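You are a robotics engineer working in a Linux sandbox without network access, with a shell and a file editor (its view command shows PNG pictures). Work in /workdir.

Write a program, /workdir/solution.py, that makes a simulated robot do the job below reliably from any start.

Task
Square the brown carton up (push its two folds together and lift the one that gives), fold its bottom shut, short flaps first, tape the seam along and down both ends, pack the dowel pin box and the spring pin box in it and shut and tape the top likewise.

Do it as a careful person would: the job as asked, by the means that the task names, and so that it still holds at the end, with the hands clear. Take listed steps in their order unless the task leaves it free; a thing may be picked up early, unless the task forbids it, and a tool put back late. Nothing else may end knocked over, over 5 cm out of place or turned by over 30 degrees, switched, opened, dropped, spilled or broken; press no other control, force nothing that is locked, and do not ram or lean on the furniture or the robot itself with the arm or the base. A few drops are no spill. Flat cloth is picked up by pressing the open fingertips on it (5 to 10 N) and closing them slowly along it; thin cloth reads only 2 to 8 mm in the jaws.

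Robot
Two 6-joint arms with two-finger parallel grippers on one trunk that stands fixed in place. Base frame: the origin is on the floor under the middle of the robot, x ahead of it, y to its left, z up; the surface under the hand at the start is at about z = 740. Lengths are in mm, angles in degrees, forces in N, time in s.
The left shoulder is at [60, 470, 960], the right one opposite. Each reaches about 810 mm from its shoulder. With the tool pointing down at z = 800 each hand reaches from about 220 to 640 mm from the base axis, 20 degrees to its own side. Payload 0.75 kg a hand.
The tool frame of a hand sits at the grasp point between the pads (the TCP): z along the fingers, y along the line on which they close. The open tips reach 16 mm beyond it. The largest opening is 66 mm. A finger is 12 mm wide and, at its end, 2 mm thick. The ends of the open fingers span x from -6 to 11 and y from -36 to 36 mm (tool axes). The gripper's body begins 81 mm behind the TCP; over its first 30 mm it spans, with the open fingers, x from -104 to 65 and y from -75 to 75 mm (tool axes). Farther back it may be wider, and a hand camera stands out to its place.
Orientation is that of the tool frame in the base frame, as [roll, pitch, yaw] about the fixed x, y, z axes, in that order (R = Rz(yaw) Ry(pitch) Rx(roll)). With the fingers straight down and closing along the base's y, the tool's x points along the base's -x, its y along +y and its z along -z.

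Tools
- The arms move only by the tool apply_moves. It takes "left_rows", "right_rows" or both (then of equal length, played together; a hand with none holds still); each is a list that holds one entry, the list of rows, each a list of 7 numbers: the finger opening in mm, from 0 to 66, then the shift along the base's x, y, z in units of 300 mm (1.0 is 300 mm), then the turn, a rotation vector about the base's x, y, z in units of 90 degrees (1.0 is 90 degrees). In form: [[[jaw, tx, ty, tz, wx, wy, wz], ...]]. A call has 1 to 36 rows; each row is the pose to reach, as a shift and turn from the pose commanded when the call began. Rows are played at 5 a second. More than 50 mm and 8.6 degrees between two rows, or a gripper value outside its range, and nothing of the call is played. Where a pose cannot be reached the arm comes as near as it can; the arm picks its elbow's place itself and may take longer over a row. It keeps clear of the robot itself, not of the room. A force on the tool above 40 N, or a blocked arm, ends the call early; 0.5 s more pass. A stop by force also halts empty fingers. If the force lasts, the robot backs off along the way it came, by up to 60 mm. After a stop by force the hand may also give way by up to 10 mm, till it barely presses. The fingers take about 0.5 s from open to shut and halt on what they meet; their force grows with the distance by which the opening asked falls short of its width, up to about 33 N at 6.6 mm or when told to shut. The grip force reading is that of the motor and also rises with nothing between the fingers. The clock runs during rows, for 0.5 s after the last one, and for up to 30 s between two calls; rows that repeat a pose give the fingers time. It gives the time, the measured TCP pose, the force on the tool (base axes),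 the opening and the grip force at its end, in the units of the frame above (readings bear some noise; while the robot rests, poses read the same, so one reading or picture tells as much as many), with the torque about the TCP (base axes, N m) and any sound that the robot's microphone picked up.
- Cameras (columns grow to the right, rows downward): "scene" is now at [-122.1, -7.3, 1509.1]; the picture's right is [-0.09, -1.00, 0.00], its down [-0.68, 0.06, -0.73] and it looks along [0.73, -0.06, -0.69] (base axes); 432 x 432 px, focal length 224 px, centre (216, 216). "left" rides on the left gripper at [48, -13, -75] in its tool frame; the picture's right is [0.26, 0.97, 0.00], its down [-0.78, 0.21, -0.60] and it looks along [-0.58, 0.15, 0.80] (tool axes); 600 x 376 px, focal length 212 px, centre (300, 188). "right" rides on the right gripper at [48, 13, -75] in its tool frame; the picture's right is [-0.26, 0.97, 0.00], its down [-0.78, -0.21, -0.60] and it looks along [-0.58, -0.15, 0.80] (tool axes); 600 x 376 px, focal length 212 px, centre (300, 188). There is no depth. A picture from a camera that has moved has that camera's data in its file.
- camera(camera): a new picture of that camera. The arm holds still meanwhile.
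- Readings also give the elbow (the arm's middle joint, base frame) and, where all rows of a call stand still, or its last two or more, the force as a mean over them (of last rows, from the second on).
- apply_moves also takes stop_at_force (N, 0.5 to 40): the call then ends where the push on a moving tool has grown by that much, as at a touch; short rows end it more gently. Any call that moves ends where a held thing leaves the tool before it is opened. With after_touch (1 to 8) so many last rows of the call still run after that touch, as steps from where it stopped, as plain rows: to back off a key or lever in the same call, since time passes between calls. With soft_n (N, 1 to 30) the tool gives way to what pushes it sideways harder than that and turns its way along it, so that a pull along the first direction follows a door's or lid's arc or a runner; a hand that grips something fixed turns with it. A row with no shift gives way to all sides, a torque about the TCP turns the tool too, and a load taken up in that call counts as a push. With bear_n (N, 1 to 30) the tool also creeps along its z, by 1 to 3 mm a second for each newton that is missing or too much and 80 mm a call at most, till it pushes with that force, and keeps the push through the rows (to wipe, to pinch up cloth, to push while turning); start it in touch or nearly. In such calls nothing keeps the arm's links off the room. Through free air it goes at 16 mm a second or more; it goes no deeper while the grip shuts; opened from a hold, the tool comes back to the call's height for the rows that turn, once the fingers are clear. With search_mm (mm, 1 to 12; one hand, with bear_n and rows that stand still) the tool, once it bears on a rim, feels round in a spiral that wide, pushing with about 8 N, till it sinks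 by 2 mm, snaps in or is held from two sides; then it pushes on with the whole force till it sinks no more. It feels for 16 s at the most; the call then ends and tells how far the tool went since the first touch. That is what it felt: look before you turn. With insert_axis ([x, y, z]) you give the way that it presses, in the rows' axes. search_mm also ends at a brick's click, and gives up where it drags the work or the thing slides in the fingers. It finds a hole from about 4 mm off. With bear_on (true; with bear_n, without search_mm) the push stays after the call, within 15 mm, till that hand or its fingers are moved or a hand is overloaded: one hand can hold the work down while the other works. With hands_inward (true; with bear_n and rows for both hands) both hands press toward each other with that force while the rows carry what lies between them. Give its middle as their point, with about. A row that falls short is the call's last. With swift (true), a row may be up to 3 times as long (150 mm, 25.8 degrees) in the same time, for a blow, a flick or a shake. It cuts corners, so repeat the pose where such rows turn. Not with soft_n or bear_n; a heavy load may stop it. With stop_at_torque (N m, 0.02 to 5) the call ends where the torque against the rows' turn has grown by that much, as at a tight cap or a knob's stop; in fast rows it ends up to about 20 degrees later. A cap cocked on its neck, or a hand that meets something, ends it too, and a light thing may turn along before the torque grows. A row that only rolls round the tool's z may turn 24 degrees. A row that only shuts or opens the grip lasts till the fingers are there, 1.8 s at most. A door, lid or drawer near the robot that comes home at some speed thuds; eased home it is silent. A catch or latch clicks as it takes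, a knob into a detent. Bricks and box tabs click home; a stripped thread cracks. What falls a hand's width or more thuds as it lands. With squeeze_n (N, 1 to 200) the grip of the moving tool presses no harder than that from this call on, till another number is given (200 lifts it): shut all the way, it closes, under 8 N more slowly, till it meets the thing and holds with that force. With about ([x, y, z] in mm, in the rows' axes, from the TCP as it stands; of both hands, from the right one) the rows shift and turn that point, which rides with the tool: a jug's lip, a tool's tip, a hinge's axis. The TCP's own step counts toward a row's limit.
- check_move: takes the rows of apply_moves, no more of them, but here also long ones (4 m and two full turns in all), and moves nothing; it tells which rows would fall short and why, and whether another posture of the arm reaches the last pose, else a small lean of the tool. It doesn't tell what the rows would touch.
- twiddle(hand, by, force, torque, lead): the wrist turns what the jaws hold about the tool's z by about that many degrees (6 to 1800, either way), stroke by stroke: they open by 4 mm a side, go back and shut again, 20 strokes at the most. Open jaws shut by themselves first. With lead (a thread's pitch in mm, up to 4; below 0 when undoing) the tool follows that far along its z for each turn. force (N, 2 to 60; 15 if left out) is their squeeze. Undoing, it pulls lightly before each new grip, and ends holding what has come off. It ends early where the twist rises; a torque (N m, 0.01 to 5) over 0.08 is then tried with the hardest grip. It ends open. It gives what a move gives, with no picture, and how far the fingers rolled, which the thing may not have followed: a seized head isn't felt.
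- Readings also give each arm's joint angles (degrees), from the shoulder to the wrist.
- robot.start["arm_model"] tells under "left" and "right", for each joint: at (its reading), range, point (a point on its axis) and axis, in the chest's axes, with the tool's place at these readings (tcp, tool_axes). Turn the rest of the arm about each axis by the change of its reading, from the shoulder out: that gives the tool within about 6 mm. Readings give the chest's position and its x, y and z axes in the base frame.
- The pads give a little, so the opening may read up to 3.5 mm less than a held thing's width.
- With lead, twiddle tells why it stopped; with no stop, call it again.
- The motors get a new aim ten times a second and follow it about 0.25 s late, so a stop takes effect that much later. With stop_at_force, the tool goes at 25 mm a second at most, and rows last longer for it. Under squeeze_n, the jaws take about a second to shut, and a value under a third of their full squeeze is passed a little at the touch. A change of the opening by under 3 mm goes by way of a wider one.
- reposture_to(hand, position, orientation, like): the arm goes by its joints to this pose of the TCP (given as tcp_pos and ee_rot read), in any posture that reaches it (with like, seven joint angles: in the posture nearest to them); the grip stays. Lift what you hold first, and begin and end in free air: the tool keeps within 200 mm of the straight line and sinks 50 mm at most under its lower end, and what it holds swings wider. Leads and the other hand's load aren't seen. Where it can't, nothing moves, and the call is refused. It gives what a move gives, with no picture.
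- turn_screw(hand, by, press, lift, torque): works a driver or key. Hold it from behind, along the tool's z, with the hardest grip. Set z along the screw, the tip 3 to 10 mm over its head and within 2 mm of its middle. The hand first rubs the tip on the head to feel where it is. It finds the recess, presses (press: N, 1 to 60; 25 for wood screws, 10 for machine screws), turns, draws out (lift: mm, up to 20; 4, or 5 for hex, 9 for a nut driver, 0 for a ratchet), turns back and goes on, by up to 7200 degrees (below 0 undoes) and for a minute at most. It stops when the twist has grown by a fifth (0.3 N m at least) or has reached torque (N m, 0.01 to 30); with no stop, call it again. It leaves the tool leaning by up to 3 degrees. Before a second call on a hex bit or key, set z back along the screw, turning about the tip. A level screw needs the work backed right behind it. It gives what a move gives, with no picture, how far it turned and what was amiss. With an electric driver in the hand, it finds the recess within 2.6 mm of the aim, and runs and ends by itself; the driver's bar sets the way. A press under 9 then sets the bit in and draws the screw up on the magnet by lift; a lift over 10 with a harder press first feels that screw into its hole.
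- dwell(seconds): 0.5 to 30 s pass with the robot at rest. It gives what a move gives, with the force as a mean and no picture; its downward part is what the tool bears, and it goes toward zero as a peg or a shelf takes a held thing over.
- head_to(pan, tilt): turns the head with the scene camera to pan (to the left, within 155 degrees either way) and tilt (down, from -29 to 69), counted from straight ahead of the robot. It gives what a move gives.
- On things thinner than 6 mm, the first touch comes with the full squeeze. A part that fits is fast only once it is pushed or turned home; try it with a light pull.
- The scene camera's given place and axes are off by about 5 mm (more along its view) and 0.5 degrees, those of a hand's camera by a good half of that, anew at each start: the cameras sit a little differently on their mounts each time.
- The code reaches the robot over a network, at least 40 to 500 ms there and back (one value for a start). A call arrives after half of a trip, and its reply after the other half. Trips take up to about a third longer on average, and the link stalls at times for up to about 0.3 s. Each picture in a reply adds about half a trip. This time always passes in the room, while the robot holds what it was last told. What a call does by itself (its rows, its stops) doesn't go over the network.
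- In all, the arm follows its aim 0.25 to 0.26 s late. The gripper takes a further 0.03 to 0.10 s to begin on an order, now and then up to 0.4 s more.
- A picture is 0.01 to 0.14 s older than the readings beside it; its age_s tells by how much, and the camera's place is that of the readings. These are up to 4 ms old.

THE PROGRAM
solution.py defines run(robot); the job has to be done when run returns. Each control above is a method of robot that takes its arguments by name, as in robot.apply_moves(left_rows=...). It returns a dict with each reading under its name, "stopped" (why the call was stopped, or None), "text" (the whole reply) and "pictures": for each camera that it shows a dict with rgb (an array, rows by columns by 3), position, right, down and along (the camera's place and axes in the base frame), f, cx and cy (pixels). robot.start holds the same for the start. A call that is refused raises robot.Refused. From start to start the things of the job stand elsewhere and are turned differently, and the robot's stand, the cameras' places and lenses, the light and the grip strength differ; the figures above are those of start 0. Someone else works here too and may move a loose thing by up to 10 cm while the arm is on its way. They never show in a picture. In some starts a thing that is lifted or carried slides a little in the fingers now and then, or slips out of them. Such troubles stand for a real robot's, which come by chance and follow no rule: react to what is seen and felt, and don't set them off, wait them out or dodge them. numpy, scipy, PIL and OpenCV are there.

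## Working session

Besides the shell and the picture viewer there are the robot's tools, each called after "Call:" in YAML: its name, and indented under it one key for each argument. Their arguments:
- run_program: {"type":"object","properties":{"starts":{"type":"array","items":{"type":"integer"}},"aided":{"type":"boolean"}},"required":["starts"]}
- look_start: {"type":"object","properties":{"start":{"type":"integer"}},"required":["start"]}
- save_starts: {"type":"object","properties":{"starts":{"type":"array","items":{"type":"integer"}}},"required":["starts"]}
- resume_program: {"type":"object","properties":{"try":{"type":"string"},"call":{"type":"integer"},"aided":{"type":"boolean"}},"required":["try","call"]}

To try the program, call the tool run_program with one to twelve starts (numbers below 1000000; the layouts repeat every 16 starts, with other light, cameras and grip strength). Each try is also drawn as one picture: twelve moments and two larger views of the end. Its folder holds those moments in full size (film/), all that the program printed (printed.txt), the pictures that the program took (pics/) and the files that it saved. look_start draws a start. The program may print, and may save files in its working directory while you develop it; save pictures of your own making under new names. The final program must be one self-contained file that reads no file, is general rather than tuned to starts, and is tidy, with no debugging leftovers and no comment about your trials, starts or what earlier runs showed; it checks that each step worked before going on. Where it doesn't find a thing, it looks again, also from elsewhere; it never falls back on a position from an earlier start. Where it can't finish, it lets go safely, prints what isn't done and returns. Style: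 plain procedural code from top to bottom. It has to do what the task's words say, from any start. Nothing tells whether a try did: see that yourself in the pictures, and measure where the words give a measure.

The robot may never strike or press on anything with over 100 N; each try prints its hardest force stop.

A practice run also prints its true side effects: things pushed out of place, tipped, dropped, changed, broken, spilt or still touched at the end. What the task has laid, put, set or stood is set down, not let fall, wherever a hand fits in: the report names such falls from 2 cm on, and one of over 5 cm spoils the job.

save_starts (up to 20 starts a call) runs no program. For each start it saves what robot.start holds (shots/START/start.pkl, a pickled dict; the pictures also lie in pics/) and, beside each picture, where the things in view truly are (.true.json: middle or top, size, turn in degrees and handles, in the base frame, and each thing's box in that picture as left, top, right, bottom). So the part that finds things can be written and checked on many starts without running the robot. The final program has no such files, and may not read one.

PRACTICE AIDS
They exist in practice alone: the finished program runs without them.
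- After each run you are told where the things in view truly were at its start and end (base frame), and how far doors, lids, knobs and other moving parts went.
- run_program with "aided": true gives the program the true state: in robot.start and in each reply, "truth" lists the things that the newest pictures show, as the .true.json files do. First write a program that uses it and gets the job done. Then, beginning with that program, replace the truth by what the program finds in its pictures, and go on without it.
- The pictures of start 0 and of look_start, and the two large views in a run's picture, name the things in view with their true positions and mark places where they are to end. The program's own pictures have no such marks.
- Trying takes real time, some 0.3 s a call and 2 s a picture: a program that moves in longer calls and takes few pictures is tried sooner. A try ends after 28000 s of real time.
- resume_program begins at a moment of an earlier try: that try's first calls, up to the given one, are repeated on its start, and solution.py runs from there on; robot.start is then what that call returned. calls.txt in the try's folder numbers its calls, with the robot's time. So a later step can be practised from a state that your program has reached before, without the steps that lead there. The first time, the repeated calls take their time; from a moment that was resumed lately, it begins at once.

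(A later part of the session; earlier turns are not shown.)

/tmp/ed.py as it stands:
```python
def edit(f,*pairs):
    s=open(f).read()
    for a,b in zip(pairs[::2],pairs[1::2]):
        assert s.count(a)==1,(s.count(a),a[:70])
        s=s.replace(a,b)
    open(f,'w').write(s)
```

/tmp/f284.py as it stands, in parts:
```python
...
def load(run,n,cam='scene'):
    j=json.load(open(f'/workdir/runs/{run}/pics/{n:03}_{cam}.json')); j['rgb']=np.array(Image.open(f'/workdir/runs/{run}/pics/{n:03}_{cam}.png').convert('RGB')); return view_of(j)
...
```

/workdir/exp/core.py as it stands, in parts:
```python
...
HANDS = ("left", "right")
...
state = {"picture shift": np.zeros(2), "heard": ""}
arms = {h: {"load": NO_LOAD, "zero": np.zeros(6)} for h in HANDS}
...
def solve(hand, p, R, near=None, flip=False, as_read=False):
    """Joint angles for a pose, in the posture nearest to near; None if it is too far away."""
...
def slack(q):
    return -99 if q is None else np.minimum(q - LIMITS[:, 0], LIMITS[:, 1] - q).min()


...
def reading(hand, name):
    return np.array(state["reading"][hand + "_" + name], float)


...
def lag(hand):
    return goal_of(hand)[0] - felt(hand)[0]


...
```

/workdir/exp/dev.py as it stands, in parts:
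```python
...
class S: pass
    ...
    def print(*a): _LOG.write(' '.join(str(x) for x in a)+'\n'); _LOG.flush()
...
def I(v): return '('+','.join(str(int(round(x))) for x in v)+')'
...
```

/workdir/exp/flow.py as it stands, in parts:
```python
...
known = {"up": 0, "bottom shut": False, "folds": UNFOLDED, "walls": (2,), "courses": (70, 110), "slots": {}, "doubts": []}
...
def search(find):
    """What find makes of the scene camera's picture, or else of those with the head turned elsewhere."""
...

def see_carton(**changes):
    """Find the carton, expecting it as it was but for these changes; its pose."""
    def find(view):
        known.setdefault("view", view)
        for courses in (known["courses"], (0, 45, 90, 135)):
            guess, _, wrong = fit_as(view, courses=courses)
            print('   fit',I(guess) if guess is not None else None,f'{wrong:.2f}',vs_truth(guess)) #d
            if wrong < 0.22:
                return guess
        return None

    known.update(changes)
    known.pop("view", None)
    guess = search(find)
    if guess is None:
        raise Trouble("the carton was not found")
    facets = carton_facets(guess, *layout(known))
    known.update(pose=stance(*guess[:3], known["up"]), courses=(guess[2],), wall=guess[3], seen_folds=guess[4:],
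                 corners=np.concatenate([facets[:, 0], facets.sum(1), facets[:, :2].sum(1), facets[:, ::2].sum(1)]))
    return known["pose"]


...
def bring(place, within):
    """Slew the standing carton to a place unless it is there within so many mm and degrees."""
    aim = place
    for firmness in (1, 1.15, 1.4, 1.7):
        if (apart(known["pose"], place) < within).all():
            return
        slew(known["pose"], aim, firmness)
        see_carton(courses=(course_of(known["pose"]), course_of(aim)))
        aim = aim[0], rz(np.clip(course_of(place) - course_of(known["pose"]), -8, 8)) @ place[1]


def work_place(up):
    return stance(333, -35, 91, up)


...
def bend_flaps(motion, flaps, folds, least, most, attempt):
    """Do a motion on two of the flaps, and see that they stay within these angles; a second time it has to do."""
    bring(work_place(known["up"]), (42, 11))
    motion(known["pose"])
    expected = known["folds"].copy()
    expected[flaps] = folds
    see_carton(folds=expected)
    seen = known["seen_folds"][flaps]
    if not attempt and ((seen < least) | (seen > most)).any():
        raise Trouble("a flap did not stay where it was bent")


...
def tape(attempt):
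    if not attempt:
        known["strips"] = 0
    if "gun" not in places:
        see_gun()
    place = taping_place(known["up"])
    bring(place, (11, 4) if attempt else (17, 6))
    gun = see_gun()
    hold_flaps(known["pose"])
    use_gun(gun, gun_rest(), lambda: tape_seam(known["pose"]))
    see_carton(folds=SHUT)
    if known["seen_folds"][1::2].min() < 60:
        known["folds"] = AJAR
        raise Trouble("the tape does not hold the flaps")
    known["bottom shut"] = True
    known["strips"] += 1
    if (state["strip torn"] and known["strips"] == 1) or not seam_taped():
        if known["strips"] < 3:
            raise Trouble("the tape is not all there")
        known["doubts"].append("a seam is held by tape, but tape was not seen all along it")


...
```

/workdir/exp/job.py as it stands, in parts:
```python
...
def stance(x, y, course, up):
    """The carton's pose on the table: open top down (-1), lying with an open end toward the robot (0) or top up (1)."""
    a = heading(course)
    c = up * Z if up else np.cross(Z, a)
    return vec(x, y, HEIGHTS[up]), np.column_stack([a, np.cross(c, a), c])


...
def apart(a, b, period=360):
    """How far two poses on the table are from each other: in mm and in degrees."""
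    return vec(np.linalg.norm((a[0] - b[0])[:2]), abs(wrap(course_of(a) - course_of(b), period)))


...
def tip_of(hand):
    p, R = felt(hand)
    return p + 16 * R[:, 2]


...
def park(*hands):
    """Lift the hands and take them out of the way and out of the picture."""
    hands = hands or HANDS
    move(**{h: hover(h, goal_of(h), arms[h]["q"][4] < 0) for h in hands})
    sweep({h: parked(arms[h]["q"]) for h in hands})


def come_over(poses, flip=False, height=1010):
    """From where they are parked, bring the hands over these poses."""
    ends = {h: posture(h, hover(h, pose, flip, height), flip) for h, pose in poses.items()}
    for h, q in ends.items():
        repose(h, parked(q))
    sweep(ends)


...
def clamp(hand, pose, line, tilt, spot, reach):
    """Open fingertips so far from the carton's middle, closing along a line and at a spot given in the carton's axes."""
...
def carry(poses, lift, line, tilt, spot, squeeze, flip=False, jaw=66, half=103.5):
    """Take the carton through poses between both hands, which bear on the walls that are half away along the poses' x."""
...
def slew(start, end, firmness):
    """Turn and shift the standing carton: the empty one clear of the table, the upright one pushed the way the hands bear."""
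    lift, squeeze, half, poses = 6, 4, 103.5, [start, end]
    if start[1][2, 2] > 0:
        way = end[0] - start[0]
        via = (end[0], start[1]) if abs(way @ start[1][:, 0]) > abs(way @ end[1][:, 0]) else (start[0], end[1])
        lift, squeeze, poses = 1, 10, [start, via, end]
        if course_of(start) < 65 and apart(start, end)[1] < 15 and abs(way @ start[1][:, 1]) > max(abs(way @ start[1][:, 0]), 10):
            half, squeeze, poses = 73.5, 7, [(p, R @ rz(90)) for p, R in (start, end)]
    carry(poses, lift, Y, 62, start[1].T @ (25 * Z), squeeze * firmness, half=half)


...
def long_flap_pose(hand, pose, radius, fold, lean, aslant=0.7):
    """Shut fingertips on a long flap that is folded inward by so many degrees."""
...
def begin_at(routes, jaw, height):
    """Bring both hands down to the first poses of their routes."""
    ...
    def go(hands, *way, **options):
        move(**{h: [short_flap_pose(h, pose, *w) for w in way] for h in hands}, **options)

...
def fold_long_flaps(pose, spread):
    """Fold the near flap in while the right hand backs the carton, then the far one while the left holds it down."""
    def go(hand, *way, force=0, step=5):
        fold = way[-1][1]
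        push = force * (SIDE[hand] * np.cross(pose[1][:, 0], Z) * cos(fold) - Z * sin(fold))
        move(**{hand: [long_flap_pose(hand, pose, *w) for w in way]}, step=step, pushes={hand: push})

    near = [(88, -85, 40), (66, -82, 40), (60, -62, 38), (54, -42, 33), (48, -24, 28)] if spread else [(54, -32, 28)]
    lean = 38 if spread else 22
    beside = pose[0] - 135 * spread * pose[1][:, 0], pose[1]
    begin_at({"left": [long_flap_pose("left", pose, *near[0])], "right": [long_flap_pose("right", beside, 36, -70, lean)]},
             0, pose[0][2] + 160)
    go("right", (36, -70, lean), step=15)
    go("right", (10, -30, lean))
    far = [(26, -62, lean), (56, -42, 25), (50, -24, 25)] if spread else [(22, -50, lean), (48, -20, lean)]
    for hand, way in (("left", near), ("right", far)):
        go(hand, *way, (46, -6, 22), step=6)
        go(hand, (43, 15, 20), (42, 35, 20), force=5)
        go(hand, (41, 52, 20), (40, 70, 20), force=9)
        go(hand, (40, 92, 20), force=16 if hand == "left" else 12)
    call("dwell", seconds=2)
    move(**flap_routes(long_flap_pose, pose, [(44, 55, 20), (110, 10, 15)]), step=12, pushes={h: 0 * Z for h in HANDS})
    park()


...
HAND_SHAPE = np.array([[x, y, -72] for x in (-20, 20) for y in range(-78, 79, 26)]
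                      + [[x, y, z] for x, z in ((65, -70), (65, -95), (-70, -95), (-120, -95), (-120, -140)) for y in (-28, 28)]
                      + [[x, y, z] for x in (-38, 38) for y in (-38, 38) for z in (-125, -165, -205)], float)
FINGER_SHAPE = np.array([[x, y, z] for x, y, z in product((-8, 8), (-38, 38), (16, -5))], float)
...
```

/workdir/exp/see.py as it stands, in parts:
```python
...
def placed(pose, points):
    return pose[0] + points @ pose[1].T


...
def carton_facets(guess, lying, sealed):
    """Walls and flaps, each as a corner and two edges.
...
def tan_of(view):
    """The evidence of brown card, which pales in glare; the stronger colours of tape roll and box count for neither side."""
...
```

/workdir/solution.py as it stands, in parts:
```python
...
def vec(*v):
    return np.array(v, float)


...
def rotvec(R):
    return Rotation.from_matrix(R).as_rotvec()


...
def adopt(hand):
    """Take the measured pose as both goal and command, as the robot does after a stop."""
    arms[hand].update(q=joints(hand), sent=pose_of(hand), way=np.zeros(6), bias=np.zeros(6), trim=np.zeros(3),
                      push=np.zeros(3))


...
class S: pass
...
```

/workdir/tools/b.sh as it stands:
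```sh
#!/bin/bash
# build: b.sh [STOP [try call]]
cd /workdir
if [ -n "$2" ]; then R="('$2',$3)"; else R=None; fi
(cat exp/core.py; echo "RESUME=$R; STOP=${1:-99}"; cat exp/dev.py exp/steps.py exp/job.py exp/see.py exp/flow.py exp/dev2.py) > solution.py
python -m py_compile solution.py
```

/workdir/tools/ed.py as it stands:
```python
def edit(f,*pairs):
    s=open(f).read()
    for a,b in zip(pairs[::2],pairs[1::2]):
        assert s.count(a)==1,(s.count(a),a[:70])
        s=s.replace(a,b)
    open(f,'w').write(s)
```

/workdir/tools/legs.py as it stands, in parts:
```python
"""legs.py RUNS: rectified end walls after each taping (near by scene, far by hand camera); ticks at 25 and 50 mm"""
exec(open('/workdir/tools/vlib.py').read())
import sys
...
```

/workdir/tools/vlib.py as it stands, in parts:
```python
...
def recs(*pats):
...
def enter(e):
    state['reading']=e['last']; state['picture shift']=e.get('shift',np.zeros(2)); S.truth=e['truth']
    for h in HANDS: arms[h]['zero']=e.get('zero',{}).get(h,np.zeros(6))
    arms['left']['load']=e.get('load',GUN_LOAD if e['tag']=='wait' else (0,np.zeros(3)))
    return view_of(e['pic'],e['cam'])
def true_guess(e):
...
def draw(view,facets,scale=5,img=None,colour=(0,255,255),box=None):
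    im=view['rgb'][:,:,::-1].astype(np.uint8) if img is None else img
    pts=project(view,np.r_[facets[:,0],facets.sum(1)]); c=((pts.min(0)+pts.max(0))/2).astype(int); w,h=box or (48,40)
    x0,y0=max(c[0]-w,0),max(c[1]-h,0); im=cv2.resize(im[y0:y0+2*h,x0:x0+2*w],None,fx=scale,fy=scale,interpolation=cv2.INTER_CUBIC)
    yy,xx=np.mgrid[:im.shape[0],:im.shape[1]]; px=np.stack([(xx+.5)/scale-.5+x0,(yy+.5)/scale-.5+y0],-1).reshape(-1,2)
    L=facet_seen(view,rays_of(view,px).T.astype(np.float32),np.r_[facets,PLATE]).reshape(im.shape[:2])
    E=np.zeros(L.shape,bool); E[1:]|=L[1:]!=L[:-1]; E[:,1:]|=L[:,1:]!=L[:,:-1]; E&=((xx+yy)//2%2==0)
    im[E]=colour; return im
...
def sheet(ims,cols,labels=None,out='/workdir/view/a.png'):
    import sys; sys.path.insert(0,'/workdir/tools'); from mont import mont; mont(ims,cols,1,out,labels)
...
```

```bash
cd /workdir; cat tools/ctx.py | cut -c1-200; cat > tools/x1.py <<'E'
exec(open('/workdir/tools/vlib.py').read())
ims=[];lab=[]
for run,calls in (('105_start307',(315,319)),('105_start299',(577,584)),('105_start299',(388,393))):
    for e in recs(run):
        if e['cam']=='scene' and e['tag']=='see_carton' and calls[0]<=e['call']<=calls[1]:
            v=enter(e); g,ly,se=true_guess(e); print(run,e['call'],g)
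            g=np.nan_to_num(g,nan=90)
            f=carton_facets(g,ly,se)
            ims.append(draw(v,f,4,colour=(0,255,255),box=(52,45))); lab.append(f'{run} {e["call"]}')
            t=np.repeat(np.clip(128+127*tan_of(v),0,255).astype(np.uint8)[...,None],3,2)
            ims.append(draw(v,f,4,img=t,colour=(0,0,255),box=(52,45))); lab.append('tan')
sheet(ims[:6],2,lab[:6])
E
python tools/x1.py
```

```text
import sys
__name__='offline'
exec(open('/workdir/exp/core.py').read()); RESUME=None; STOP=99
for _f in 'dev steps job see flow dev2'.split(): exec(compile(open(f'/workdir/exp/{_f}.py').read(),_f,'exec'))
def load(run,call=None):
    h=pickle.load(open(f'/workdir/runs/{run}/state.pkl','rb')); k=call or max(h)
    for x in HANDS: arms[x].update(h[k][0][x])
    V.update(h[k][1]); return k
105_start307 317 [304.    1.5  45.7  87.3  91.1  90.2  94.6  90.4]
105_start299 582 [356.  -32.   96.1  92.8  91.9 -59.2  92.8 -15. ]
105_start299 391 [311.  -35.5  87.1  92.7   0.    1.1   0.   -0.1]
```

View /workdir/view/a.png

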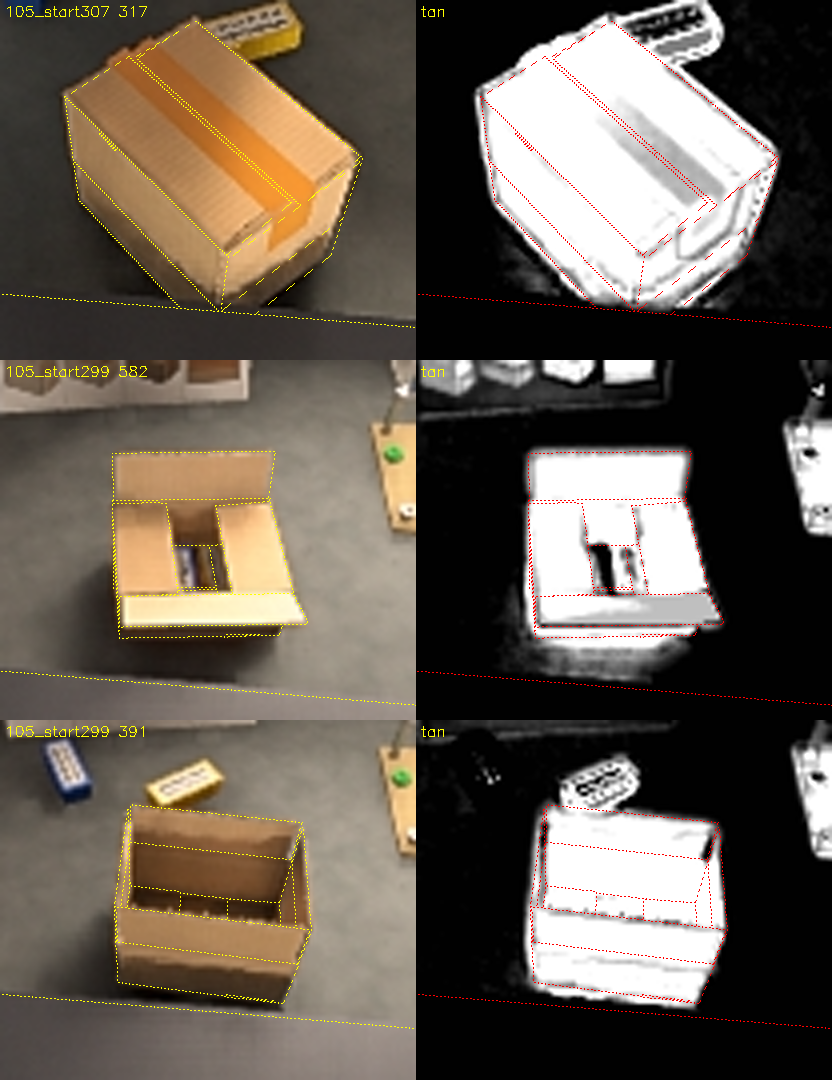

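```bash
cd /workdir; cat > tools/x2.py <<'E'
exec(open('/workdir/tools/vlib.py').read())
R=pickle.load(open('runs/105_start299/reads.pkl','rb')); H=pickle.load(open('runs/105_start299/state.pkl','rb'))
for k in range(588,606):
    r=R[k]; state['reading']=r
    for h in HANDS: arms[h].update(H[k][0][h])
    print(k,' '.join(f"{h[0]} tip{I(tip_of(h))} lag{I(lag(h))} F{I(reading(h,'force'))}" for h in HANDS))
E
python tools/x2.py; cat tools/ends.py | cut -c1-200; ls runs/105_start299/film
```

```text
"""ends.py RUNPREFIX [first count]: per run, the scene view and the far-end view after each taping"""
import sys,glob,json,re,numpy as np
from PIL import Image,ImageDraw
runs=sorted(glob.glob(f'/workdir/runs/{sys.argv[1]}*'))
if len(sys.argv)>2: runs=runs[int(sys.argv[2]):][:int(sys.argv[3])]
def cam(f):
    j=json.load(open(f)); return j
def pr(j,p):
    d=np.array(p)-j['position']; z=d@j['along']; return j['cx']+j['f']*(d@j['right'])/z,j['cy']+j['f']*(d@j['down'])/z
rows=[]
for r in runs:
    fs=sorted(glob.glob(r+'/pics/*.json'),key=lambda f:int(re.search(r'/(\d+)_',f[len(r):]).group(1)))
    fs=[f for f in fs if 'true' not in f]
    tiles=[]; scene=None
    for f in fs:
        j=cam(f)
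        if 'scene' in f: scene=(f,j); continue
        if 'left' in f and j['along'][0]<-0.6 and j['along'][2]>-0.6 and 800<j['position'][2]<1000 and j['position'][0]>380:
            u,v=pr(scene[1],(321,10,815)); im=Image.open(scene[0][:-4]+'png').crop((int(u-42),int(v-42),int(u+42),int(v+42))).resize((200,200),Image.BICUBIC)
            h=Image.open(f[:-4]+'png').crop((110,0,490,280)).resize((271,200),Image.BICUBIC)
            t=Image.new('RGB',(471,200)); t.paste(im,(0,0)); t.paste(h,(200,0)); ImageDraw.Draw(t).text((2,2),r[-4:]+' '+f.split('/')[-1][:-5],fill='white'); tiles.append(t)
    rows.append(tiles)
W=max(map(len,rows))
S=Image.new('RGB',(475*W,202*len(rows)))
for i,row in enumerate(rows):
    for k,t in enumerate(row): S.paste(t,(475*k,202*i))
S.save('/workdir/view/a.png'); print(S.size)
00_0s.png
01_114s.png
02_333s.png
03_601s.png
04_704s.png
05_797s.png
06_965s.png
07_1031s.png
08_1112s.png
09_1169s.png
10_1309s.png
11_1362s.pngTraceback (most recent call last):
  File "/workdir/tools/x2.py", line 6, in <module>
    print(k,' '.join(f"{h[0]} tip{I(tip_of(h))} lag{I(lag(h))} F{I(reading(h,'force'))}" for h in HANDS))
            ~~~~~~~~^^^^^^^^^^^^^^^^^^^^^^^^^^^^^^^^^^^^^^^^^^^^^^^^^^^^^^^^^^^^^^^^^^^^^^^^^^^^^^^^^^^^
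  File "/workdir/tools/x2.py", line 6, in <genexpr>
    print(k,' '.join(f"{h[0]} tip{I(tip_of(h))} lag{I(lag(h))} F{I(reading(h,'force'))}" for h in HANDS))
                                    ~~~~~~^^^
  File "job", line 38, in tip_of
  File "<string>", line 177, in felt
  File "<string>", line 171, in joints
  File "<string>", line 160, in pose_of
  File "<string>", line 156, in reading
KeyError: 'left_tcp_pos'
```

```bash
cd /workdir; sed -i "s/    r=R\[k\]; state/    r=R[k]\n    if 'left_tcp_pos' not in r: continue\n    state/" tools/x2.py; python tools/x2.py; python tools/ends.py 105_start30 0 6
```

```text
589 l tip(182,-54,856) lag(4,-1,-3) F(-1,-3,4) r tip(463,-157,857) lag(2,1,1) F(-1,-1,4)
590 l tip(186,-55,853) lag(0,0,0) F(0,12,2) r tip(467,-156,858) lag(-2,-1,0) F(-11,-5,1)
591 l tip(186,-55,853) lag(0,1,0) F(0,12,2) r tip(466,-154,858) lag(-1,-2,-1) F(14,6,-4)
592 l tip(186,-55,854) lag(-1,1,-1) F(0,7,3) r tip(452,-25,859) lag(-3,3,-1) F(-14,-11,3)
593 l tip(186,-56,854) lag(-1,1,-1) F(0,7,3) r tip(419,-25,854) lag(1,0,0) F(10,7,-2)
594 l tip(270,-45,889) lag(-2,1,2) F(-2,1,-6) r tip(418,-26,852) lag(2,0,2) F(8,6,-2)
595 l tip(300,-40,879) lag(-3,-1,1) F(-7,11,2) r tip(418,-26,852) lag(2,0,2) F(7,4,-2)
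596 l tip(314,-39,865) lag(-4,0,-6) F(-4,6,16) r tip(418,-26,853) lag(2,0,2) F(6,5,-2)
597 l tip(308,-39,841) lag(4,0,3) F(-3,-4,21) r tip(419,-26,852) lag(1,0,2) F(8,4,-4)
598 l tip(309,-39,841) lag(4,0,3) F(-4,0,20) r tip(418,-27,888) lag(2,1,3) F(17,13,-1)
599 l tip(309,-39,841) lag(4,0,3) F(-4,-1,20) r tip(384,-31,876) lag(7,1,4) F(13,9,-1)
600 l tip(309,-39,841) lag(4,0,3) F(-5,0,19) r tip(373,-31,860) lag(5,0,0) F(8,6,7)
601 l tip(309,-39,841) lag(4,0,3) F(-3,-1,19) r tip(373,-31,843) lag(3,0,1) F(4,4,14)
602 l tip(309,-39,841) lag(4,0,3) F(-4,0,19) r tip(373,-31,843) lag(3,0,1) F(3,2,14)
603 l tip(293,-40,950) lag(-2,-1,4) F(0,1,-7) r tip(396,-30,953) lag(0,1,1) F(-1,2,-5)
604 l tip(293,-41,993) lag(-1,0,4) F(0,1,-7) r tip(394,-31,997) lag(2,2,0) F(0,1,-5)
605 l tip(565,320,1123) lag(-1,-4,5) F(-12,4,-5) r tip(387,-219,1091) lag(2,0,2) F(10,5,3)
(950, 1010)
```

View /workdir/view/a.png

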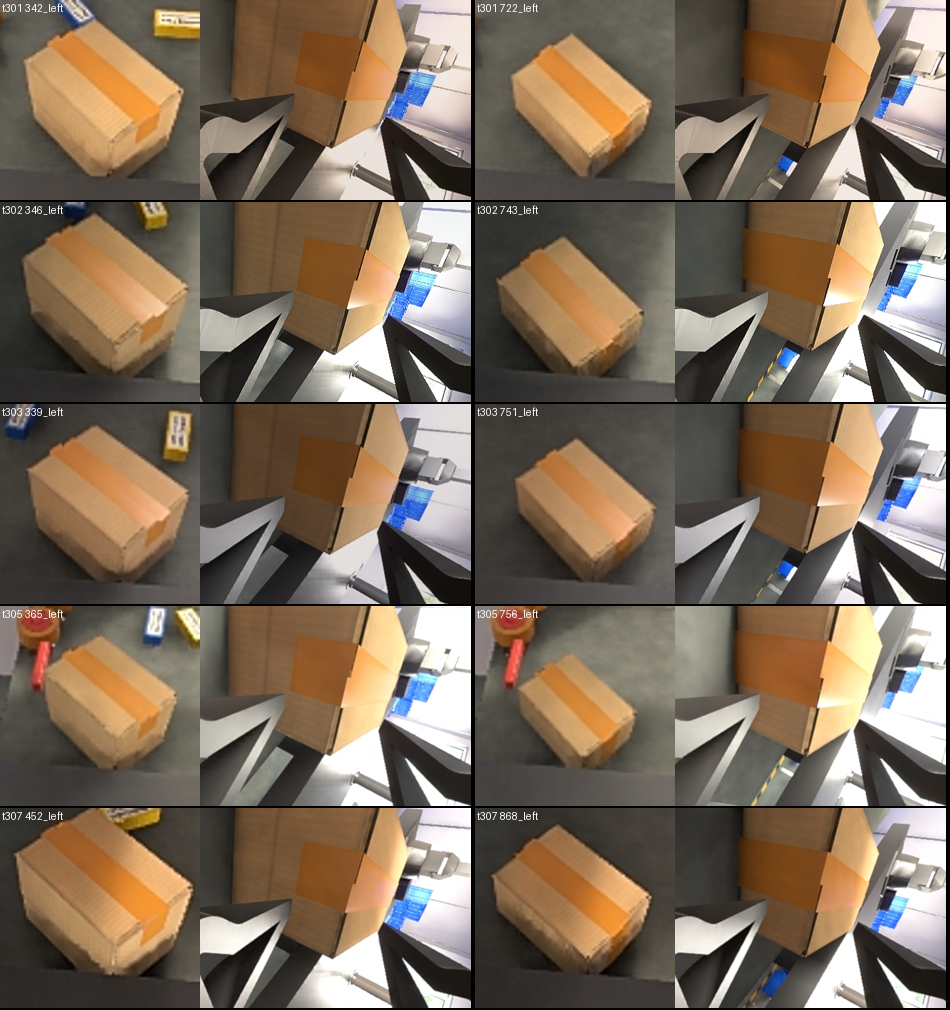

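```bash
cd /workdir; cat > tools/x3.py <<'E'
exec(open('/workdir/tools/vlib.py').read())
for x,y,c in ((333,-35,91),(345,-35,97),(360,-20,97),(365,-35,84),(315,-50,91)):
    pose=stance(x,y,c,1); out=-np.cross(Z,pose[1][:,0])
    for r,f,lean in ((36,-70,38),(48,-78,38),(48,-78,46),(44,-88,42)):
        s=''
        for d in (135,90,0):
            p=long_flap_pose('right',(pose[0]-d*pose[1][:,0],pose[1]),r,f,lean); tip=placed(p,16*Z); al=p[1][:,2]
            s+=f" | lean{np.degrees(np.arctan2(-al@out,-al[2])):.0f} tip{(tip-pose[0])@out:.0f} @top{(tip-al*((pose[0][2]+119-tip[2])/-al[2])-pose[0])@out:.0f} body{I([((placed(p,HAND_SHAPE)-pose[0])@out)[placed(p,HAND_SHAPE)[:,2]<pose[0][2]+125].min(initial=999),placed(p,HAND_SHAPE)[:,2].min()-pose[0][2]])} sl{slack(solve('right',*p)):.0f}"
        print(x,y,c,r,f,lean,s)
E
python tools/x3.py
```

```text
333 -35 91 36 -70 38  | lean38 tip106 @top149 body(136,70) sl21 | lean38 tip106 @top149 body(136,70) sl17 | lean32 tip106 @top141 body(87,63) sl15
333 -35 91 48 -78 38  | lean38 tip119 @top164 body(149,68) sl18 | lean37 tip119 @top163 body(148,67) sl15 | lean30 tip119 @top152 body(96,58) sl15
333 -35 91 48 -78 46  | lean42 tip119 @top172 body(156,61) sl15 | lean38 tip119 @top165 body(112,59) sl15 | lean34 tip119 @top159 body(105,51) sl13
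333 -35 91 44 -88 42  | lean42 tip116 @top176 body(114,51) sl14 | lean38 tip116 @top167 body(107,54) sl15 | lean32 tip116 @top157 body(97,45) sl14
345 -35 97 36 -70 38  | lean34 tip106 @top143 body(131,71) sl15 | lean32 tip106 @top140 body(87,70) sl14 | lean25 tip106 @top131 body(78,62) sl14
345 -35 97 48 -78 38  | lean31 tip119 @top154 body(100,69) sl14 | lean28 tip119 @top149 body(95,67) sl15 | lean22 tip119 @top143 body(89,57) sl13
345 -35 97 48 -78 46  | lean30 tip119 @top153 body(103,67) sl15 | lean28 tip119 @top150 body(100,64) sl15 | lean31 tip119 @top154 body(102,57) sl3
345 -35 97 44 -88 42  | lean31 tip116 @top155 body(98,59) sl15 | lean28 tip116 @top151 body(95,57) sl15 | lean27 tip116 @top149 body(93,50) sl9
360 -20 97 36 -70 38  | lean30 tip106 @top137 body(85,71) sl14 | lean26 tip106 @top134 body(81,69) sl14 | lean23 tip106 @top129 body(76,59) sl11
360 -20 97 48 -78 38  | lean25 tip119 @top146 body(93,70) sl15 | lean22 tip119 @top143 body(90,67) sl15 | lean22 tip119 @top143 body(89,58) sl7
360 -20 97 48 -78 46  | lean26 tip119 @top148 body(99,68) sl14 | lean27 tip119 @top148 body(99,65) sl11 | lean46 tip119 @top179 body(160,50) sl-99
360 -20 97 44 -88 42  | lean27 tip116 @top149 body(94,60) sl14 | lean23 tip116 @top144 body(90,57) sl15 | lean27 tip116 @top149 body(93,50) sl0
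365 -35 84 36 -70 38  | lean38 tip106 @top149 body(136,70) sl23 | lean38 tip106 @top149 body(136,70) sl18 | lean33 tip106 @top142 body(86,59) sl15
365 -35 84 48 -78 38  | lean38 tip119 @top164 body(149,68) sl20 | lean38 tip119 @top164 body(149,68) sl15 | lean31 tip119 @top154 body(97,55) sl14
365 -35 84 48 -78 46  | lean44 tip119 @top175 body(158,58) sl15 | lean40 tip119 @top169 body(115,57) sl15 | lean37 tip119 @top163 body(107,47) sl12
365 -35 84 44 -88 42  | lean42 tip116 @top176 body(114,51) sl16 | lean39 tip116 @top170 body(109,54) sl15 | lean33 tip116 @top160 body(98,41) sl14
315 -50 91 36 -70 38  | lean38 tip106 @top149 body(136,70) sl26 | lean38 tip106 @top149 body(136,70) sl22 | lean36 tip106 @top147 body(134,68) sl14
315 -50 91 48 -78 38  | lean38 tip119 @top164 body(149,68) sl23 | lean38 tip119 @top164 body(149,68) sl19 | lean34 tip119 @top158 body(102,63) sl15
315 -50 91 48 -78 46  | lean46 tip119 @top179 body(160,50) sl16 | lean44 tip119 @top175 body(158,58) sl15 | lean37 tip119 @top163 body(109,53) sl14
315 -50 91 44 -88 42  | lean42 tip116 @top176 body(114,51) sl19 | lean42 tip116 @top176 body(114,51) sl16 | lean35 tip116 @top163 body(102,49) sl15
```

```bash
cd /workdir; grep -B1 "does not hold the flaps" runs/*/log.txt | grep fit | cut -c1-170; echo; grep -h "Trouble while" runs/{09[5-9],10[0-5]}_*/{log,printed}.txt 2>/dev/null | sed 's/[-0-9\[].*//' | sort | uniq -c | sort -rn; sed -n '/def tape_contrast/,$p' exp/see.py
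```

```text
runs/100_start275/log.txt-   fit (348,-11,48,92,88,63,91,52) 0.00 | e(-1,3,0) z792 th87 bt=51 ft=51 lt=90 rt=95
runs/100_start275/log.txt-   fit (349,-10,47,93,93,61,91,51) 0.00 | e(0,3,0) z792 th87 bt=51 ft=51 lt=90 rt=95
runs/100_start275/log.txt-   fit (349,-10,47,93,91,60,92,51) 0.00 | e(-1,3,0) z792 th87 bt=51 ft=51 lt=90 rt=95
runs/105_start307/log.txt-   fit (307,3,46,87,86,87,81,31) 0.02 | e(3,2,0) z861 th87 bb=90 fb=90 lb=91 rb=95

     12 Trouble while packing the second box: what the hand came for has been moved
     10 Trouble while taping the top: a pose was out of reach
     10 Trouble while putting the tape gun back: a pose was out of reach
      7 Trouble while packing the first box: what the hand came for has been moved
      6 Trouble while taping the top: the tape gun does not lie as it should
      5 Trouble while squaring the carton up: the fingers did not meet the folds
      5 Trouble while recover: the tape gun was not found
      5 Trouble while recover: a pose was out of reach
      5 Trouble while packing the second box: the fingers did not get the box
      5 Trouble while packing the second box: the dowel pin box is out of reach
      5 Trouble while getting ready: a pose was out of reach
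      5 Trouble while back: the fingers did not get the tape gun's handle
      3 Trouble while taping the top: the tape does not hold the flaps
      3 Trouble while squaring the carton up: a pose was out of reach
      2 Trouble while taping the top: the tape is not all there
      2 Trouble while taping the bottom: the tape is not all there
      2 Trouble while taping the bottom: the tape does not hold the flaps
      2 Trouble while taping the bottom: stopped in row 
      2 Trouble while packing the second box: stopped in row 
      1 Trouble while taping the bottom: the left hand cannot reach 
      1 Trouble while taping the bottom: the fingers did not get the fallen tape gun
      1 Trouble while taping the bottom: the carton has been moved
      1 Trouble while squaring the carton up: the left hand cannot reach 
      1 Trouble while spreading the long flaps: a pose was out of reach
      1 Trouble while packing the second box: a box was not found
      1 Trouble while packing the first box: the fingers did not get the box
      1 Trouble while packing the first box: stopped in row 
      1 Trouble while folding the top's long flaps: a flap did not stay where it was bent
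      1 Trouble while drops: stopped in row 
def tape_contrast(view, middles, across):
    """How much deeper in colour, and how much brighter, places along a strip are than the card on both sides."""
    def across_strip(image):
        shifts = np.array([-50, -42, -8, 0, 8, 42, 50])[:, None, None] * across
        values = sample(image, project(view, middles + shifts))
        return values[2:5].mean(0) - np.minimum(values[:2].mean(0), values[5:].mean(0))

    return across_strip(view["red"] + view["yellow"]), across_strip(view["light"])


def outline_of(view, points):
    return cover(view, all_pixels(view), points)
```

```bash
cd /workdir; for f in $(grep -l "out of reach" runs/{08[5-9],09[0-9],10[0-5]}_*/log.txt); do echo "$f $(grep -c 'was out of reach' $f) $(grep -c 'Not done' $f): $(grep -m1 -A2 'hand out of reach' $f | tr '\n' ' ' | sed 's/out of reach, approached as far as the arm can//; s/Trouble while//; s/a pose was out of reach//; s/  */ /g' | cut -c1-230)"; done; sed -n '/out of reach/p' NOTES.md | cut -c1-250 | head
```

```text
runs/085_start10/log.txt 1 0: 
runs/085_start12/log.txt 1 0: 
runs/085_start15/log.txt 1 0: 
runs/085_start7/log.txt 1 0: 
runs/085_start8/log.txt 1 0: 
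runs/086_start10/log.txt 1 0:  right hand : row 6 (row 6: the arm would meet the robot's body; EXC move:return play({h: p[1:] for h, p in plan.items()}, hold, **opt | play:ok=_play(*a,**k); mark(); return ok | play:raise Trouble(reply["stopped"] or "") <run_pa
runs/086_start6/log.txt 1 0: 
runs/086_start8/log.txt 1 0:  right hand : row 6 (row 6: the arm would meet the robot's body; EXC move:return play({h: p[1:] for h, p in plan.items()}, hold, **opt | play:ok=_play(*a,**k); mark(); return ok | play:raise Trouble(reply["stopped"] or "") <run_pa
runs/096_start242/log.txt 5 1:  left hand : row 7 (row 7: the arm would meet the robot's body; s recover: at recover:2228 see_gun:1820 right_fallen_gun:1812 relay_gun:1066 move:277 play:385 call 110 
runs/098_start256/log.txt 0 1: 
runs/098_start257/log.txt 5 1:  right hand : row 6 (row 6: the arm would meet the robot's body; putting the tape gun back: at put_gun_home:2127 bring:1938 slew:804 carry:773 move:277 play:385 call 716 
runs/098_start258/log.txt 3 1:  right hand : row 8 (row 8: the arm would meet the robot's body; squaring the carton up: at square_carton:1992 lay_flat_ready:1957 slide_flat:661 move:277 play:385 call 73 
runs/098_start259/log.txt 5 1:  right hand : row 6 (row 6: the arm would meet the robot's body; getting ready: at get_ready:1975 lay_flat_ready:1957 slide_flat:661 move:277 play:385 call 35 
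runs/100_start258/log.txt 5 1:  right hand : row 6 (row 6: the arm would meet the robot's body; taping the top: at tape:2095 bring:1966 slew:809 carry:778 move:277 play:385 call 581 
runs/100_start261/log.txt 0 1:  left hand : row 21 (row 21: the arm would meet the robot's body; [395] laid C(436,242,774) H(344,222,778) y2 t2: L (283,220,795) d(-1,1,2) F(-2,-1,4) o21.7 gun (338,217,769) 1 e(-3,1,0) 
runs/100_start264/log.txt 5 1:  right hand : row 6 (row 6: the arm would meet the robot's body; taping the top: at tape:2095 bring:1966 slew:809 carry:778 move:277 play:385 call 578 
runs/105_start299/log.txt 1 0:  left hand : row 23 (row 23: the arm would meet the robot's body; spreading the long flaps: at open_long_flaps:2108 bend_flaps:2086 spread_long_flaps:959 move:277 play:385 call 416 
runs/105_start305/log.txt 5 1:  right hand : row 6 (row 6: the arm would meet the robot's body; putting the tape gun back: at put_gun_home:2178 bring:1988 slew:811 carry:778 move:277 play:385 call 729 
```

```bash
cd /workdir; cp exp/job.py exp/job_G.py; cp exp/flow.py exp/flow_G.py; cp exp/see.py exp/see_G.py; cat > exp/x4.py <<'E'
def run(robot):
    S.hist={}; S.reads={}; S.call=0; S.rec=[]; S.truth={}
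    state.update(robot=robot, reading=robot.start)
    for hand in HANDS:
        adopt(hand); arms[hand]["jaw"] = 66
    park()
    come_over({'right':clamp('right',stance(320,10,45,1),Y,62,25*Z,128)})
    first=True
    for jaw,tilt,spot,gap,course in ((66,62,(0,0,25),25,44),(66,62,(0,0,25),25,50),(66,62,(0,0,25),0,44),(66,62,(0,-28,25),25,44),(40,62,(0,-28,25),25,44),(40,62,(0,0,25),25,44),(66,72,(0,0,25),25,44),(66,72,(0,-28,25),25,44),(66,62,(0,0,38),25,44),(66,62,(0,-28,25),15,44),(66,62,(0,0,25),25,70)):
        rows=[]; p0,R0=arms['right']['sent']; xs=list(range(345,250,-4))
        for x in xs:
            p,R=clamp('right',stance(x,10,course,1),Y,tilt,vec(*spot),103.5+gap)
            rows.append([jaw,*((p-p0)/300).tolist(),*(rotvec(R@R0.T)/(np.pi/2)).tolist()])
        r=robot.check_move(right_rows=[rows])
        if first: print(r['text'][:900]); first=False
        m=re.search(r'rows? (\d+)',r['text'])
        k=m and int(m.group(1))
        pose=k and clamp('right',stance(xs[k-1],10,course,1),Y,tilt,vec(*spot),103.5+gap)
        print(jaw,tilt,spot,gap,course,k and (xs[k-1],I(pose[0]),I(placed(pose,FINGER_SHAPE).min(0)),I(placed(pose,HAND_SHAPE).min(0))),r['text'][:100])
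E
tools/b.sh; cat exp/x4.py >> solution.py
```

```text
(no output)
```

Call:
run_program:
  starts: [305]
  aided: true

```text
start 305: the program ran to its end; ended at 11 s after 15 calls; force stops 0; side effects: none; picture: runs/106_start305/film.png
truly, at the start (base frame, mm): dowel pin box middle [626.0, -119.0, 757.0], turned 172.0 degrees; brown carton inside top [332.0, -40.0, 813.0], turned -90.0 degrees; spring pin box middle [625.0, -216.0, 757.0], turned -158.0 degrees; red tape gun middle [415.0, 139.0, 769.0], turned 2.0 degrees; brown carton left wall middle [376.0, -10.0, 748.0], turned to 2.0 degrees (shut 90.0, open 0.0); brown carton left bottom flap middle [294.0, -10.0, 748.0], turned to 0.0 degrees (shut 90.0, open 0.0); brown carton right top flap middle [459.0, -210.0, 744.0], turned to -0.0 degrees (shut 90.0, open 0.0); brown carton left top flap middle [459.0, -10.0, 748.0], turned to 0.0 degrees (shut 90.0, open 0.0); brown carton front bottom flap middle [290.0, -40.0, 742.0], turned to 0.0 degrees (shut 90.0, open 0.0); brown carton back top flap middle [463.0, -180.0, 751.0], turned to 0.0 degrees (shut 90.0, open 0.0); brown carton back wall middle [376.0, -180.0, 751.0], turned to 178.0 degrees (shut 90.0, open 0.0); brown carton front top flap middle [463.0, -40.0, 742.0], turned to 0.0 degrees (shut 90.0, open 0.0); brown carton back bottom flap middle [290.0, -180.0, 751.0], turned to 0.0 degrees (shut 90.0, open 0.0); bronze bush middle [502.0, -636.0, 757.0], turned 90.0 degrees; feed roller middle [502.0, -692.0, 759.0], turned 90.0 degrees; feed roller middle [562.0, -692.0, 759.0], turned 90.0 degrees
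truly, at the end (base frame, mm): dowel pin box middle [626.0, -119.0, 757.0], turned 172.0 degrees; brown carton inside top [332.0, -40.0, 813.0], turned -90.0 degrees; spring pin box middle [625.0, -216.0, 757.0], turned -158.0 degrees; brown carton back bottom flap middle [290.0, -180.0, 751.0], turned to 0.0 degrees (shut 90.0, open 0.0); brown carton front bottom flap middle [290.0, -40.0, 742.0], turned to 0.0 degrees (shut 90.0, open 0.0); brown carton left bottom flap middle [294.0, -10.0, 748.0], turned to 0.0 degrees (shut 90.0, open 0.0); brown carton back wall middle [376.0, -180.0, 751.0], turned to 178.0 degrees (shut 90.0, open 0.0); brown carton left wall middle [376.0, -10.0, 748.0], turned to 2.0 degrees (shut 90.0, open 0.0); brown carton left top flap middle [459.0, -10.0, 748.0], turned to 0.0 degrees (shut 90.0, open 0.0); brown carton back top flap middle [463.0, -180.0, 751.0], turned to 0.0 degrees (shut 90.0, open 0.0); brown carton front top flap middle [463.0, -40.0, 742.0], turned to 0.0 degrees (shut 90.0, open 0.0); red tape gun middle [415.0, 139.0, 769.0], turned 2.0 degrees
truly, parts that move: brown carton left wall turns from 90 (shut) to 0 (open) degrees: 2 at the start, 2 to 2 on the way, 2 at the end; brown carton left bottom flap turns from 90 (shut) to 0 (open) degrees: 0 at the start, 0 to 0 on the way, 0 at the end; brown carton right top flap turns from 90 (shut) to 0 (open) degrees: -0 at the start, -0 to -0 on the way, -0 at the end; brown carton left top flap turns from 90 (shut) to 0 (open) degrees: 0 at the start, 0 to 0 on the way, 0 at the end; brown carton front bottom flap turns from 90 (shut) to 0 (open) degrees: 0 at the start, 0 to 0 on the way, 0 at the end; brown carton back top flap turns from 90 (shut) to 0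 (open) degrees: 0 at the start, 0 to 0 on the way, 0 at the end; brown carton back wall turns from 90 (shut) to 0 (open) degrees: 178 at the start, 178 to 178 on the way, 178 at the end; brown carton front top flap turns from 90 (shut) to 0 (open) degrees: 0 at the start, 0 to 0 on the way, 0 at the end
```

```bash
cd /workdir; cut -c1-420 runs/106_start305/log.txt
```

```text
right hand would fall short: row 9, 10, 11, 12, 13, 14, 15, 16, 17, 18, 19, 20, 21, 22, 23, 24 (row 9: the arm would meet the robot's body; short by 5.0 mm and 0.0 degrees; no clear posture reaches the last pose from here)
66 62 (0, 0, 25) 25 44 (313, '(215,-84,834)', '(182,-118,816)', '(95,-202,865)') right hand would fall short: row 9, 10, 11, 12, 13, 14, 15, 16, 17, 18, 19, 20, 21, 22, 23, 24 (row 
66 62 (0, 0, 25) 25 50 (305, '(218,-94,834)', '(182,-126,816)', '(105,-218,865)') right hand would fall short: row 11, 12, 13, 14, 15, 16, 17, 18, 19, 20, 21, 22, 23, 24 (row 11: the
66 62 (0, 0, 25) 0 44 (297, '(217,-67,834)', '(184,-101,816)', '(97,-185,865)') right hand would fall short: row 13, 14, 15, 16, 17, 18, 19, 20, 21, 22, 23, 24 (row 13: the arm wou
66 62 (0, -28, 25) 25 44 (293, '(215,-105,834)', '(181,-138,816)', '(95,-222,865)') right hand would fall short: row 14, 15, 16, 17, 18, 19, 20, 21, 22, 23, 24 (row 14: the arm would m
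40 62 (0, -28, 25) 25 44 (293, '(215,-105,834)', '(181,-138,816)', '(95,-222,865)') right hand would fall short: row 14, 15, 16, 17, 18, 19, 20, 21, 22, 23, 24 (row 14: the arm would m
40 62 (0, 0, 25) 25 44 (313, '(215,-84,834)', '(182,-118,816)', '(95,-202,865)') right hand would fall short: row 9, 10, 11, 12, 13, 14, 15, 16, 17, 18, 19, 20, 21, 22, 23, 24 (row 
66 72 (0, 0, 25) 25 44 (309, '(213,-83,835)', '(180,-116,818)', '(115,-179,882)') right hand would fall short: row 10, 11, 12, 13, 14, 15, 16, 17, 18, 19, 20, 21, 22, 23, 24 (row 10:
66 72 (0, -28, 25) 25 44 (289, '(212,-103,835)', '(179,-137,818)', '(114,-199,882)') right hand would fall short: row 15, 16, 17, 18, 19, 20, 21, 22, 23, 24 (row 15: the arm would meet 
66 62 (0, 0, 38) 25 44 (301, '(203,-84,847)', '(170,-118,829)', '(83,-202,878)') right hand would fall short: row 12, 13, 14, 15, 16, 17, 18, 19, 20, 21, 22, 23, 24 (row 12: the arm
66 62 (0, -28, 25) 15 44 (285, '(214,-98,834)', '(181,-132,816)', '(94,-215,865)') right hand would fall short: row 16, 17, 18, 19, 20, 21, 22, 23, 24 (row 16: the arm would meet the 
66 62 (0, 0, 25) 25 70 (265, '(218,-118,834)', '(180,-140,816)', '(128,-253,865)') right hand would fall short: row 21, 22, 23, 24 (row 21: the arm would meet the robot's body; short 
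```

```bash
cd /workdir; python - <<'E'
exec(open('/workdir/tools/ed.py').read())
edit('exp/job.py',
'''    """Turn and shift the standing carton: the empty one clear of the table, the upright one pushed the way the hands bear."""
    lift, squeeze, half, poses = 6, 4, 103.5, [start, end]
''','''    """Turn and shift the standing carton: the empty one clear of the table, the upright one pushed the way the hands bear.

    Where a hand would come too near the robot's base plate, both bear on the walls off their middles."""
    lift, squeeze, half, poses, spot = 6, 4, 103.5, [start, end], start[1].T @ (25 * Z)
''',
'''    carry(poses, lift, Y, 62, start[1].T @ (25 * Z), squeeze * firmness, half=half)
''','''        lacking = np.clip(230 - min(p[0] - (half + 33) * abs(R[0, 0]) for p, R in poses), 0, 22)
        spot += lacking * vec(0, 1.35 * np.sign(poses[0][1][0, 1]), 0.35)
    carry(poses, lift, Y, 62, spot, squeeze * firmness, half=half)
''',
'''    lean = 38 if spread else 22
    beside = pose[0] - 135 * spread * pose[1][:, 0], pose[1]
    begin_at({"left": [long_flap_pose("left", pose, *near[0])], "right": [long_flap_pose("right", beside, 36, -70, lean)]},
             0, pose[0][2] + 160)
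    go("right", (36, -70, lean), step=15)
''','''    lean = 38 if spread else 22
    behind = (47, -77, lean) if spread else (36, -70, lean)
    beside = pose[0] - 135 * spread * pose[1][:, 0], pose[1]
    begin_at({"left": [long_flap_pose("left", pose, *near[0])], "right": [long_flap_pose("right", beside, *behind)]},
             0, pose[0][2] + 160)
    go("right", behind, step=15)
''')
edit('exp/flow.py',
'''    """Slew the standing carton to a place unless it is there within so many mm and degrees."""''',
'''    """Slew the standing carton to a place unless it is there within so many mm and degrees, and not much nearer the robot."""''',
'''        if (apart(known["pose"], place) < within).all():
            return
        slew''','''        if (apart(known["pose"], place) < within).all() and known["pose"][0][0] > place[0][0] - 26:
            return
        slew''',
'''    bring(work_place(known["up"]), (42, 11))
    motion''','''    bring(work_place(known["up"]), (22, 6) if attempt else (42, 11))
    motion''',
'''known["seen_folds"][1::2].min() < 60''','''known["seen_folds"][1::2].max() < 75''')
E
for s in 8 13; do echo stage $s; for f in runs/10[0145]_*/log.txt; do awk "/^== $((s+1)) /{print last; exit} /   fit/{last=\$2}" $f; done | cut -d, -f1-3 | tr '\n' ' '; echo; done
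for f in runs/10[0145]_*/log.txt; do grep -B2 "   tape (" $f | grep fit | awk '{print $2}' | cut -d, -f6,8 ; done | tr '\n' ' '
```

```text
stage 8
(313,-29,85 (316,-30,88 (321,-27,87 (331,-29,87 (318,-30,89 (318,-22,86 (319,-28,87 (315,-29,86 (318,-33,87 (316,-32,86 (336,-34,87 (321,-35,87 (322,-33,86 (317,-31,88 (318,-35,87 (315,-27,87 (315,-33,87 (317,-31,86 (318,-28,87 (321,-30,86 (317,-32,86 (314,-30,89 (319,-32,87 (316,-33,87 (314,-33,89 (296,-32,88 (318,-33,88 (317,-30,87 (319,-29,86 (312,-35,86 (314,-33,89 (315,-32,87 (320,-33,86 
stage 13
(321,-48,87 (328,-39,95 (332,-31,93 (315,-26,96 (324,-35,88 (334,-15,92 (317,-39,88 (318,-26,90 (324,-31,90 (334,-36,90 (333,-30,91 (332,-27,88 (324,-44,93 (322,-39,92 (326,-39,88 (326,-27,92 (328,-33,90 (331,-35,90 (323,-40,94 (329,-17,90 (322,-22,90 (322,-37,90 (318,-19,96 (344,-35,97 (334,-44,93 (330,-39,90 (329,-19,90 (321,-40,89 (315,-20,94 (324,-18,89 (325,-29,92 
83,92) 86,93) 86,92) 84,92) 84,92) 87,93) 90,95) 85,90) 84,91) 86,93) 93,88) 84,93) 95,88) 86,92) 85,91) 85,92) 83,91) 83,91) 83,91) 86,92) 87,90) 83,90) 85,91) 84,93) 85,92) 84,92) 82,90) 85,92) 83,90) 85,92) 84,90) 87,94) 84,91) 86,93) 88,93) 85,93) 84,92) 84,91) 82,90) 83,91) 89,95) 88,93) 86,92) 84,92) 83,91) 92,85) 83,91) 82,89) 84,93) 87,93) 87,95) 95,95) 84,95) 82,91) 86,93) 91,95) 93,95) 82,87) 84,92) 82,91) 86,92) 94,94) 
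```

```bash
cd /workdir; tools/b.sh 99 runs/105_start305 721
```

```text
(no output)
```

Call:
resume_program:
  try: "105_start305"
  call: 721
  aided: true

```text
start 305: the program ran to its end; ended at 1489 s after 61 calls; force stops 0; side effects: none; picture: runs/107_start305/film.png
truly, at the start (base frame, mm): dowel pin box middle [626.0, -119.0, 757.0], turned 172.0 degrees; brown carton inside top [332.0, -40.0, 813.0], turned -90.0 degrees; spring pin box middle [625.0, -216.0, 757.0], turned -158.0 degrees; red tape gun middle [415.0, 139.0, 769.0], turned 2.0 degrees; brown carton left wall middle [376.0, -10.0, 748.0], turned to 2.0 degrees (shut 90.0, open 0.0); brown carton left bottom flap middle [294.0, -10.0, 748.0], turned to 0.0 degrees (shut 90.0, open 0.0); brown carton right top flap middle [459.0, -210.0, 744.0], turned to -0.0 degrees (shut 90.0, open 0.0); brown carton left top flap middle [459.0, -10.0, 748.0], turned to 0.0 degrees (shut 90.0, open 0.0); brown carton front bottom flap middle [290.0, -40.0, 742.0], turned to 0.0 degrees (shut 90.0, open 0.0); brown carton back top flap middle [463.0, -180.0, 751.0], turned to 0.0 degrees (shut 90.0, open 0.0); brown carton back wall middle [376.0, -180.0, 751.0], turned to 178.0 degrees (shut 90.0, open 0.0); brown carton front top flap middle [463.0, -40.0, 742.0], turned to 0.0 degrees (shut 90.0, open 0.0); brown carton back bottom flap middle [290.0, -180.0, 751.0], turned to 0.0 degrees (shut 90.0, open 0.0); bronze bush middle [502.0, -636.0, 757.0], turned 90.0 degrees; feed roller middle [502.0, -692.0, 759.0], turned 90.0 degrees; feed roller middle [562.0, -692.0, 759.0], turned 90.0 degrees
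truly, at the end (base frame, mm): brown carton middle [433.0, -99.0, 792.0], turned -95.0 degrees; dowel pin box middle [361.0, -59.0, 764.0], turned -8.0 degrees; brown carton front top flap middle [406.0, -97.0, 866.0], turned to 49.7 degrees (shut 90.0, open 0.0); brown carton right top flap middle [354.0, -162.0, 837.0], turned to 93.5 degrees (shut 90.0, open 0.0); brown carton back top flap middle [317.0, -96.0, 866.0], turned to 50.6 degrees (shut 90.0, open 0.0); brown carton left top flap middle [368.0, -31.0, 840.0], turned to 88.6 degrees (shut 90.0, open 0.0); red tape gun middle [403.0, 143.0, 769.0], turned -1.0 degrees; brown carton back wall middle [289.0, -94.0, 792.0], turned to 92.6 degrees (shut 90.0, open 0.0); brown carton left wall middle [370.0, 5.0, 792.0], turned to 87.4 degrees (shut 90.0, open 0.0); brown carton left bottom flap middle [368.0, -31.0, 745.0], turned to 89.7 degrees (shut 90.0, open 0.0)
truly, parts that move: brown carton left wall turns from 90 (shut) to 0 (open) degrees: 2 at the start, 2 to 135 on the way, 87.4 at the end; brown carton left bottom flap turns from 90 (shut) to 0 (open) degrees: 0 at the start, 0 to 161.9 on the way, 89.7 at the end; brown carton right top flap turns from 90 (shut) to 0 (open) degrees: -0 at the start, -37.4 to 162.2 on the way, 93.5 at the end; brown carton left top flap turns from 90 (shut) to 0 (open) degrees: 0 at the start, -36.3 to 144 on the way, 88.6 at the end; brown carton front bottom flap turns from 90 (shut) to 0 (open) degrees: 0 at the start, -0.7 to 90.5 on the way, 90 at the end; brown carton back top flap turns from 90 (shut) to 0 (open) degrees: 0 at the start, -97 to 90.5 on the way, 50.6 at the end; brown carton back wall turns from 90 (shut) to 0 (open) degrees: 178 at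 the start, 45 to 178 on the way, 92.6 at the end; brown carton front top flap turns from 90 (shut) to 0 (open) degrees: 0 at the start, -34.4 to 90.4 on the way, 49.7 at the end
```

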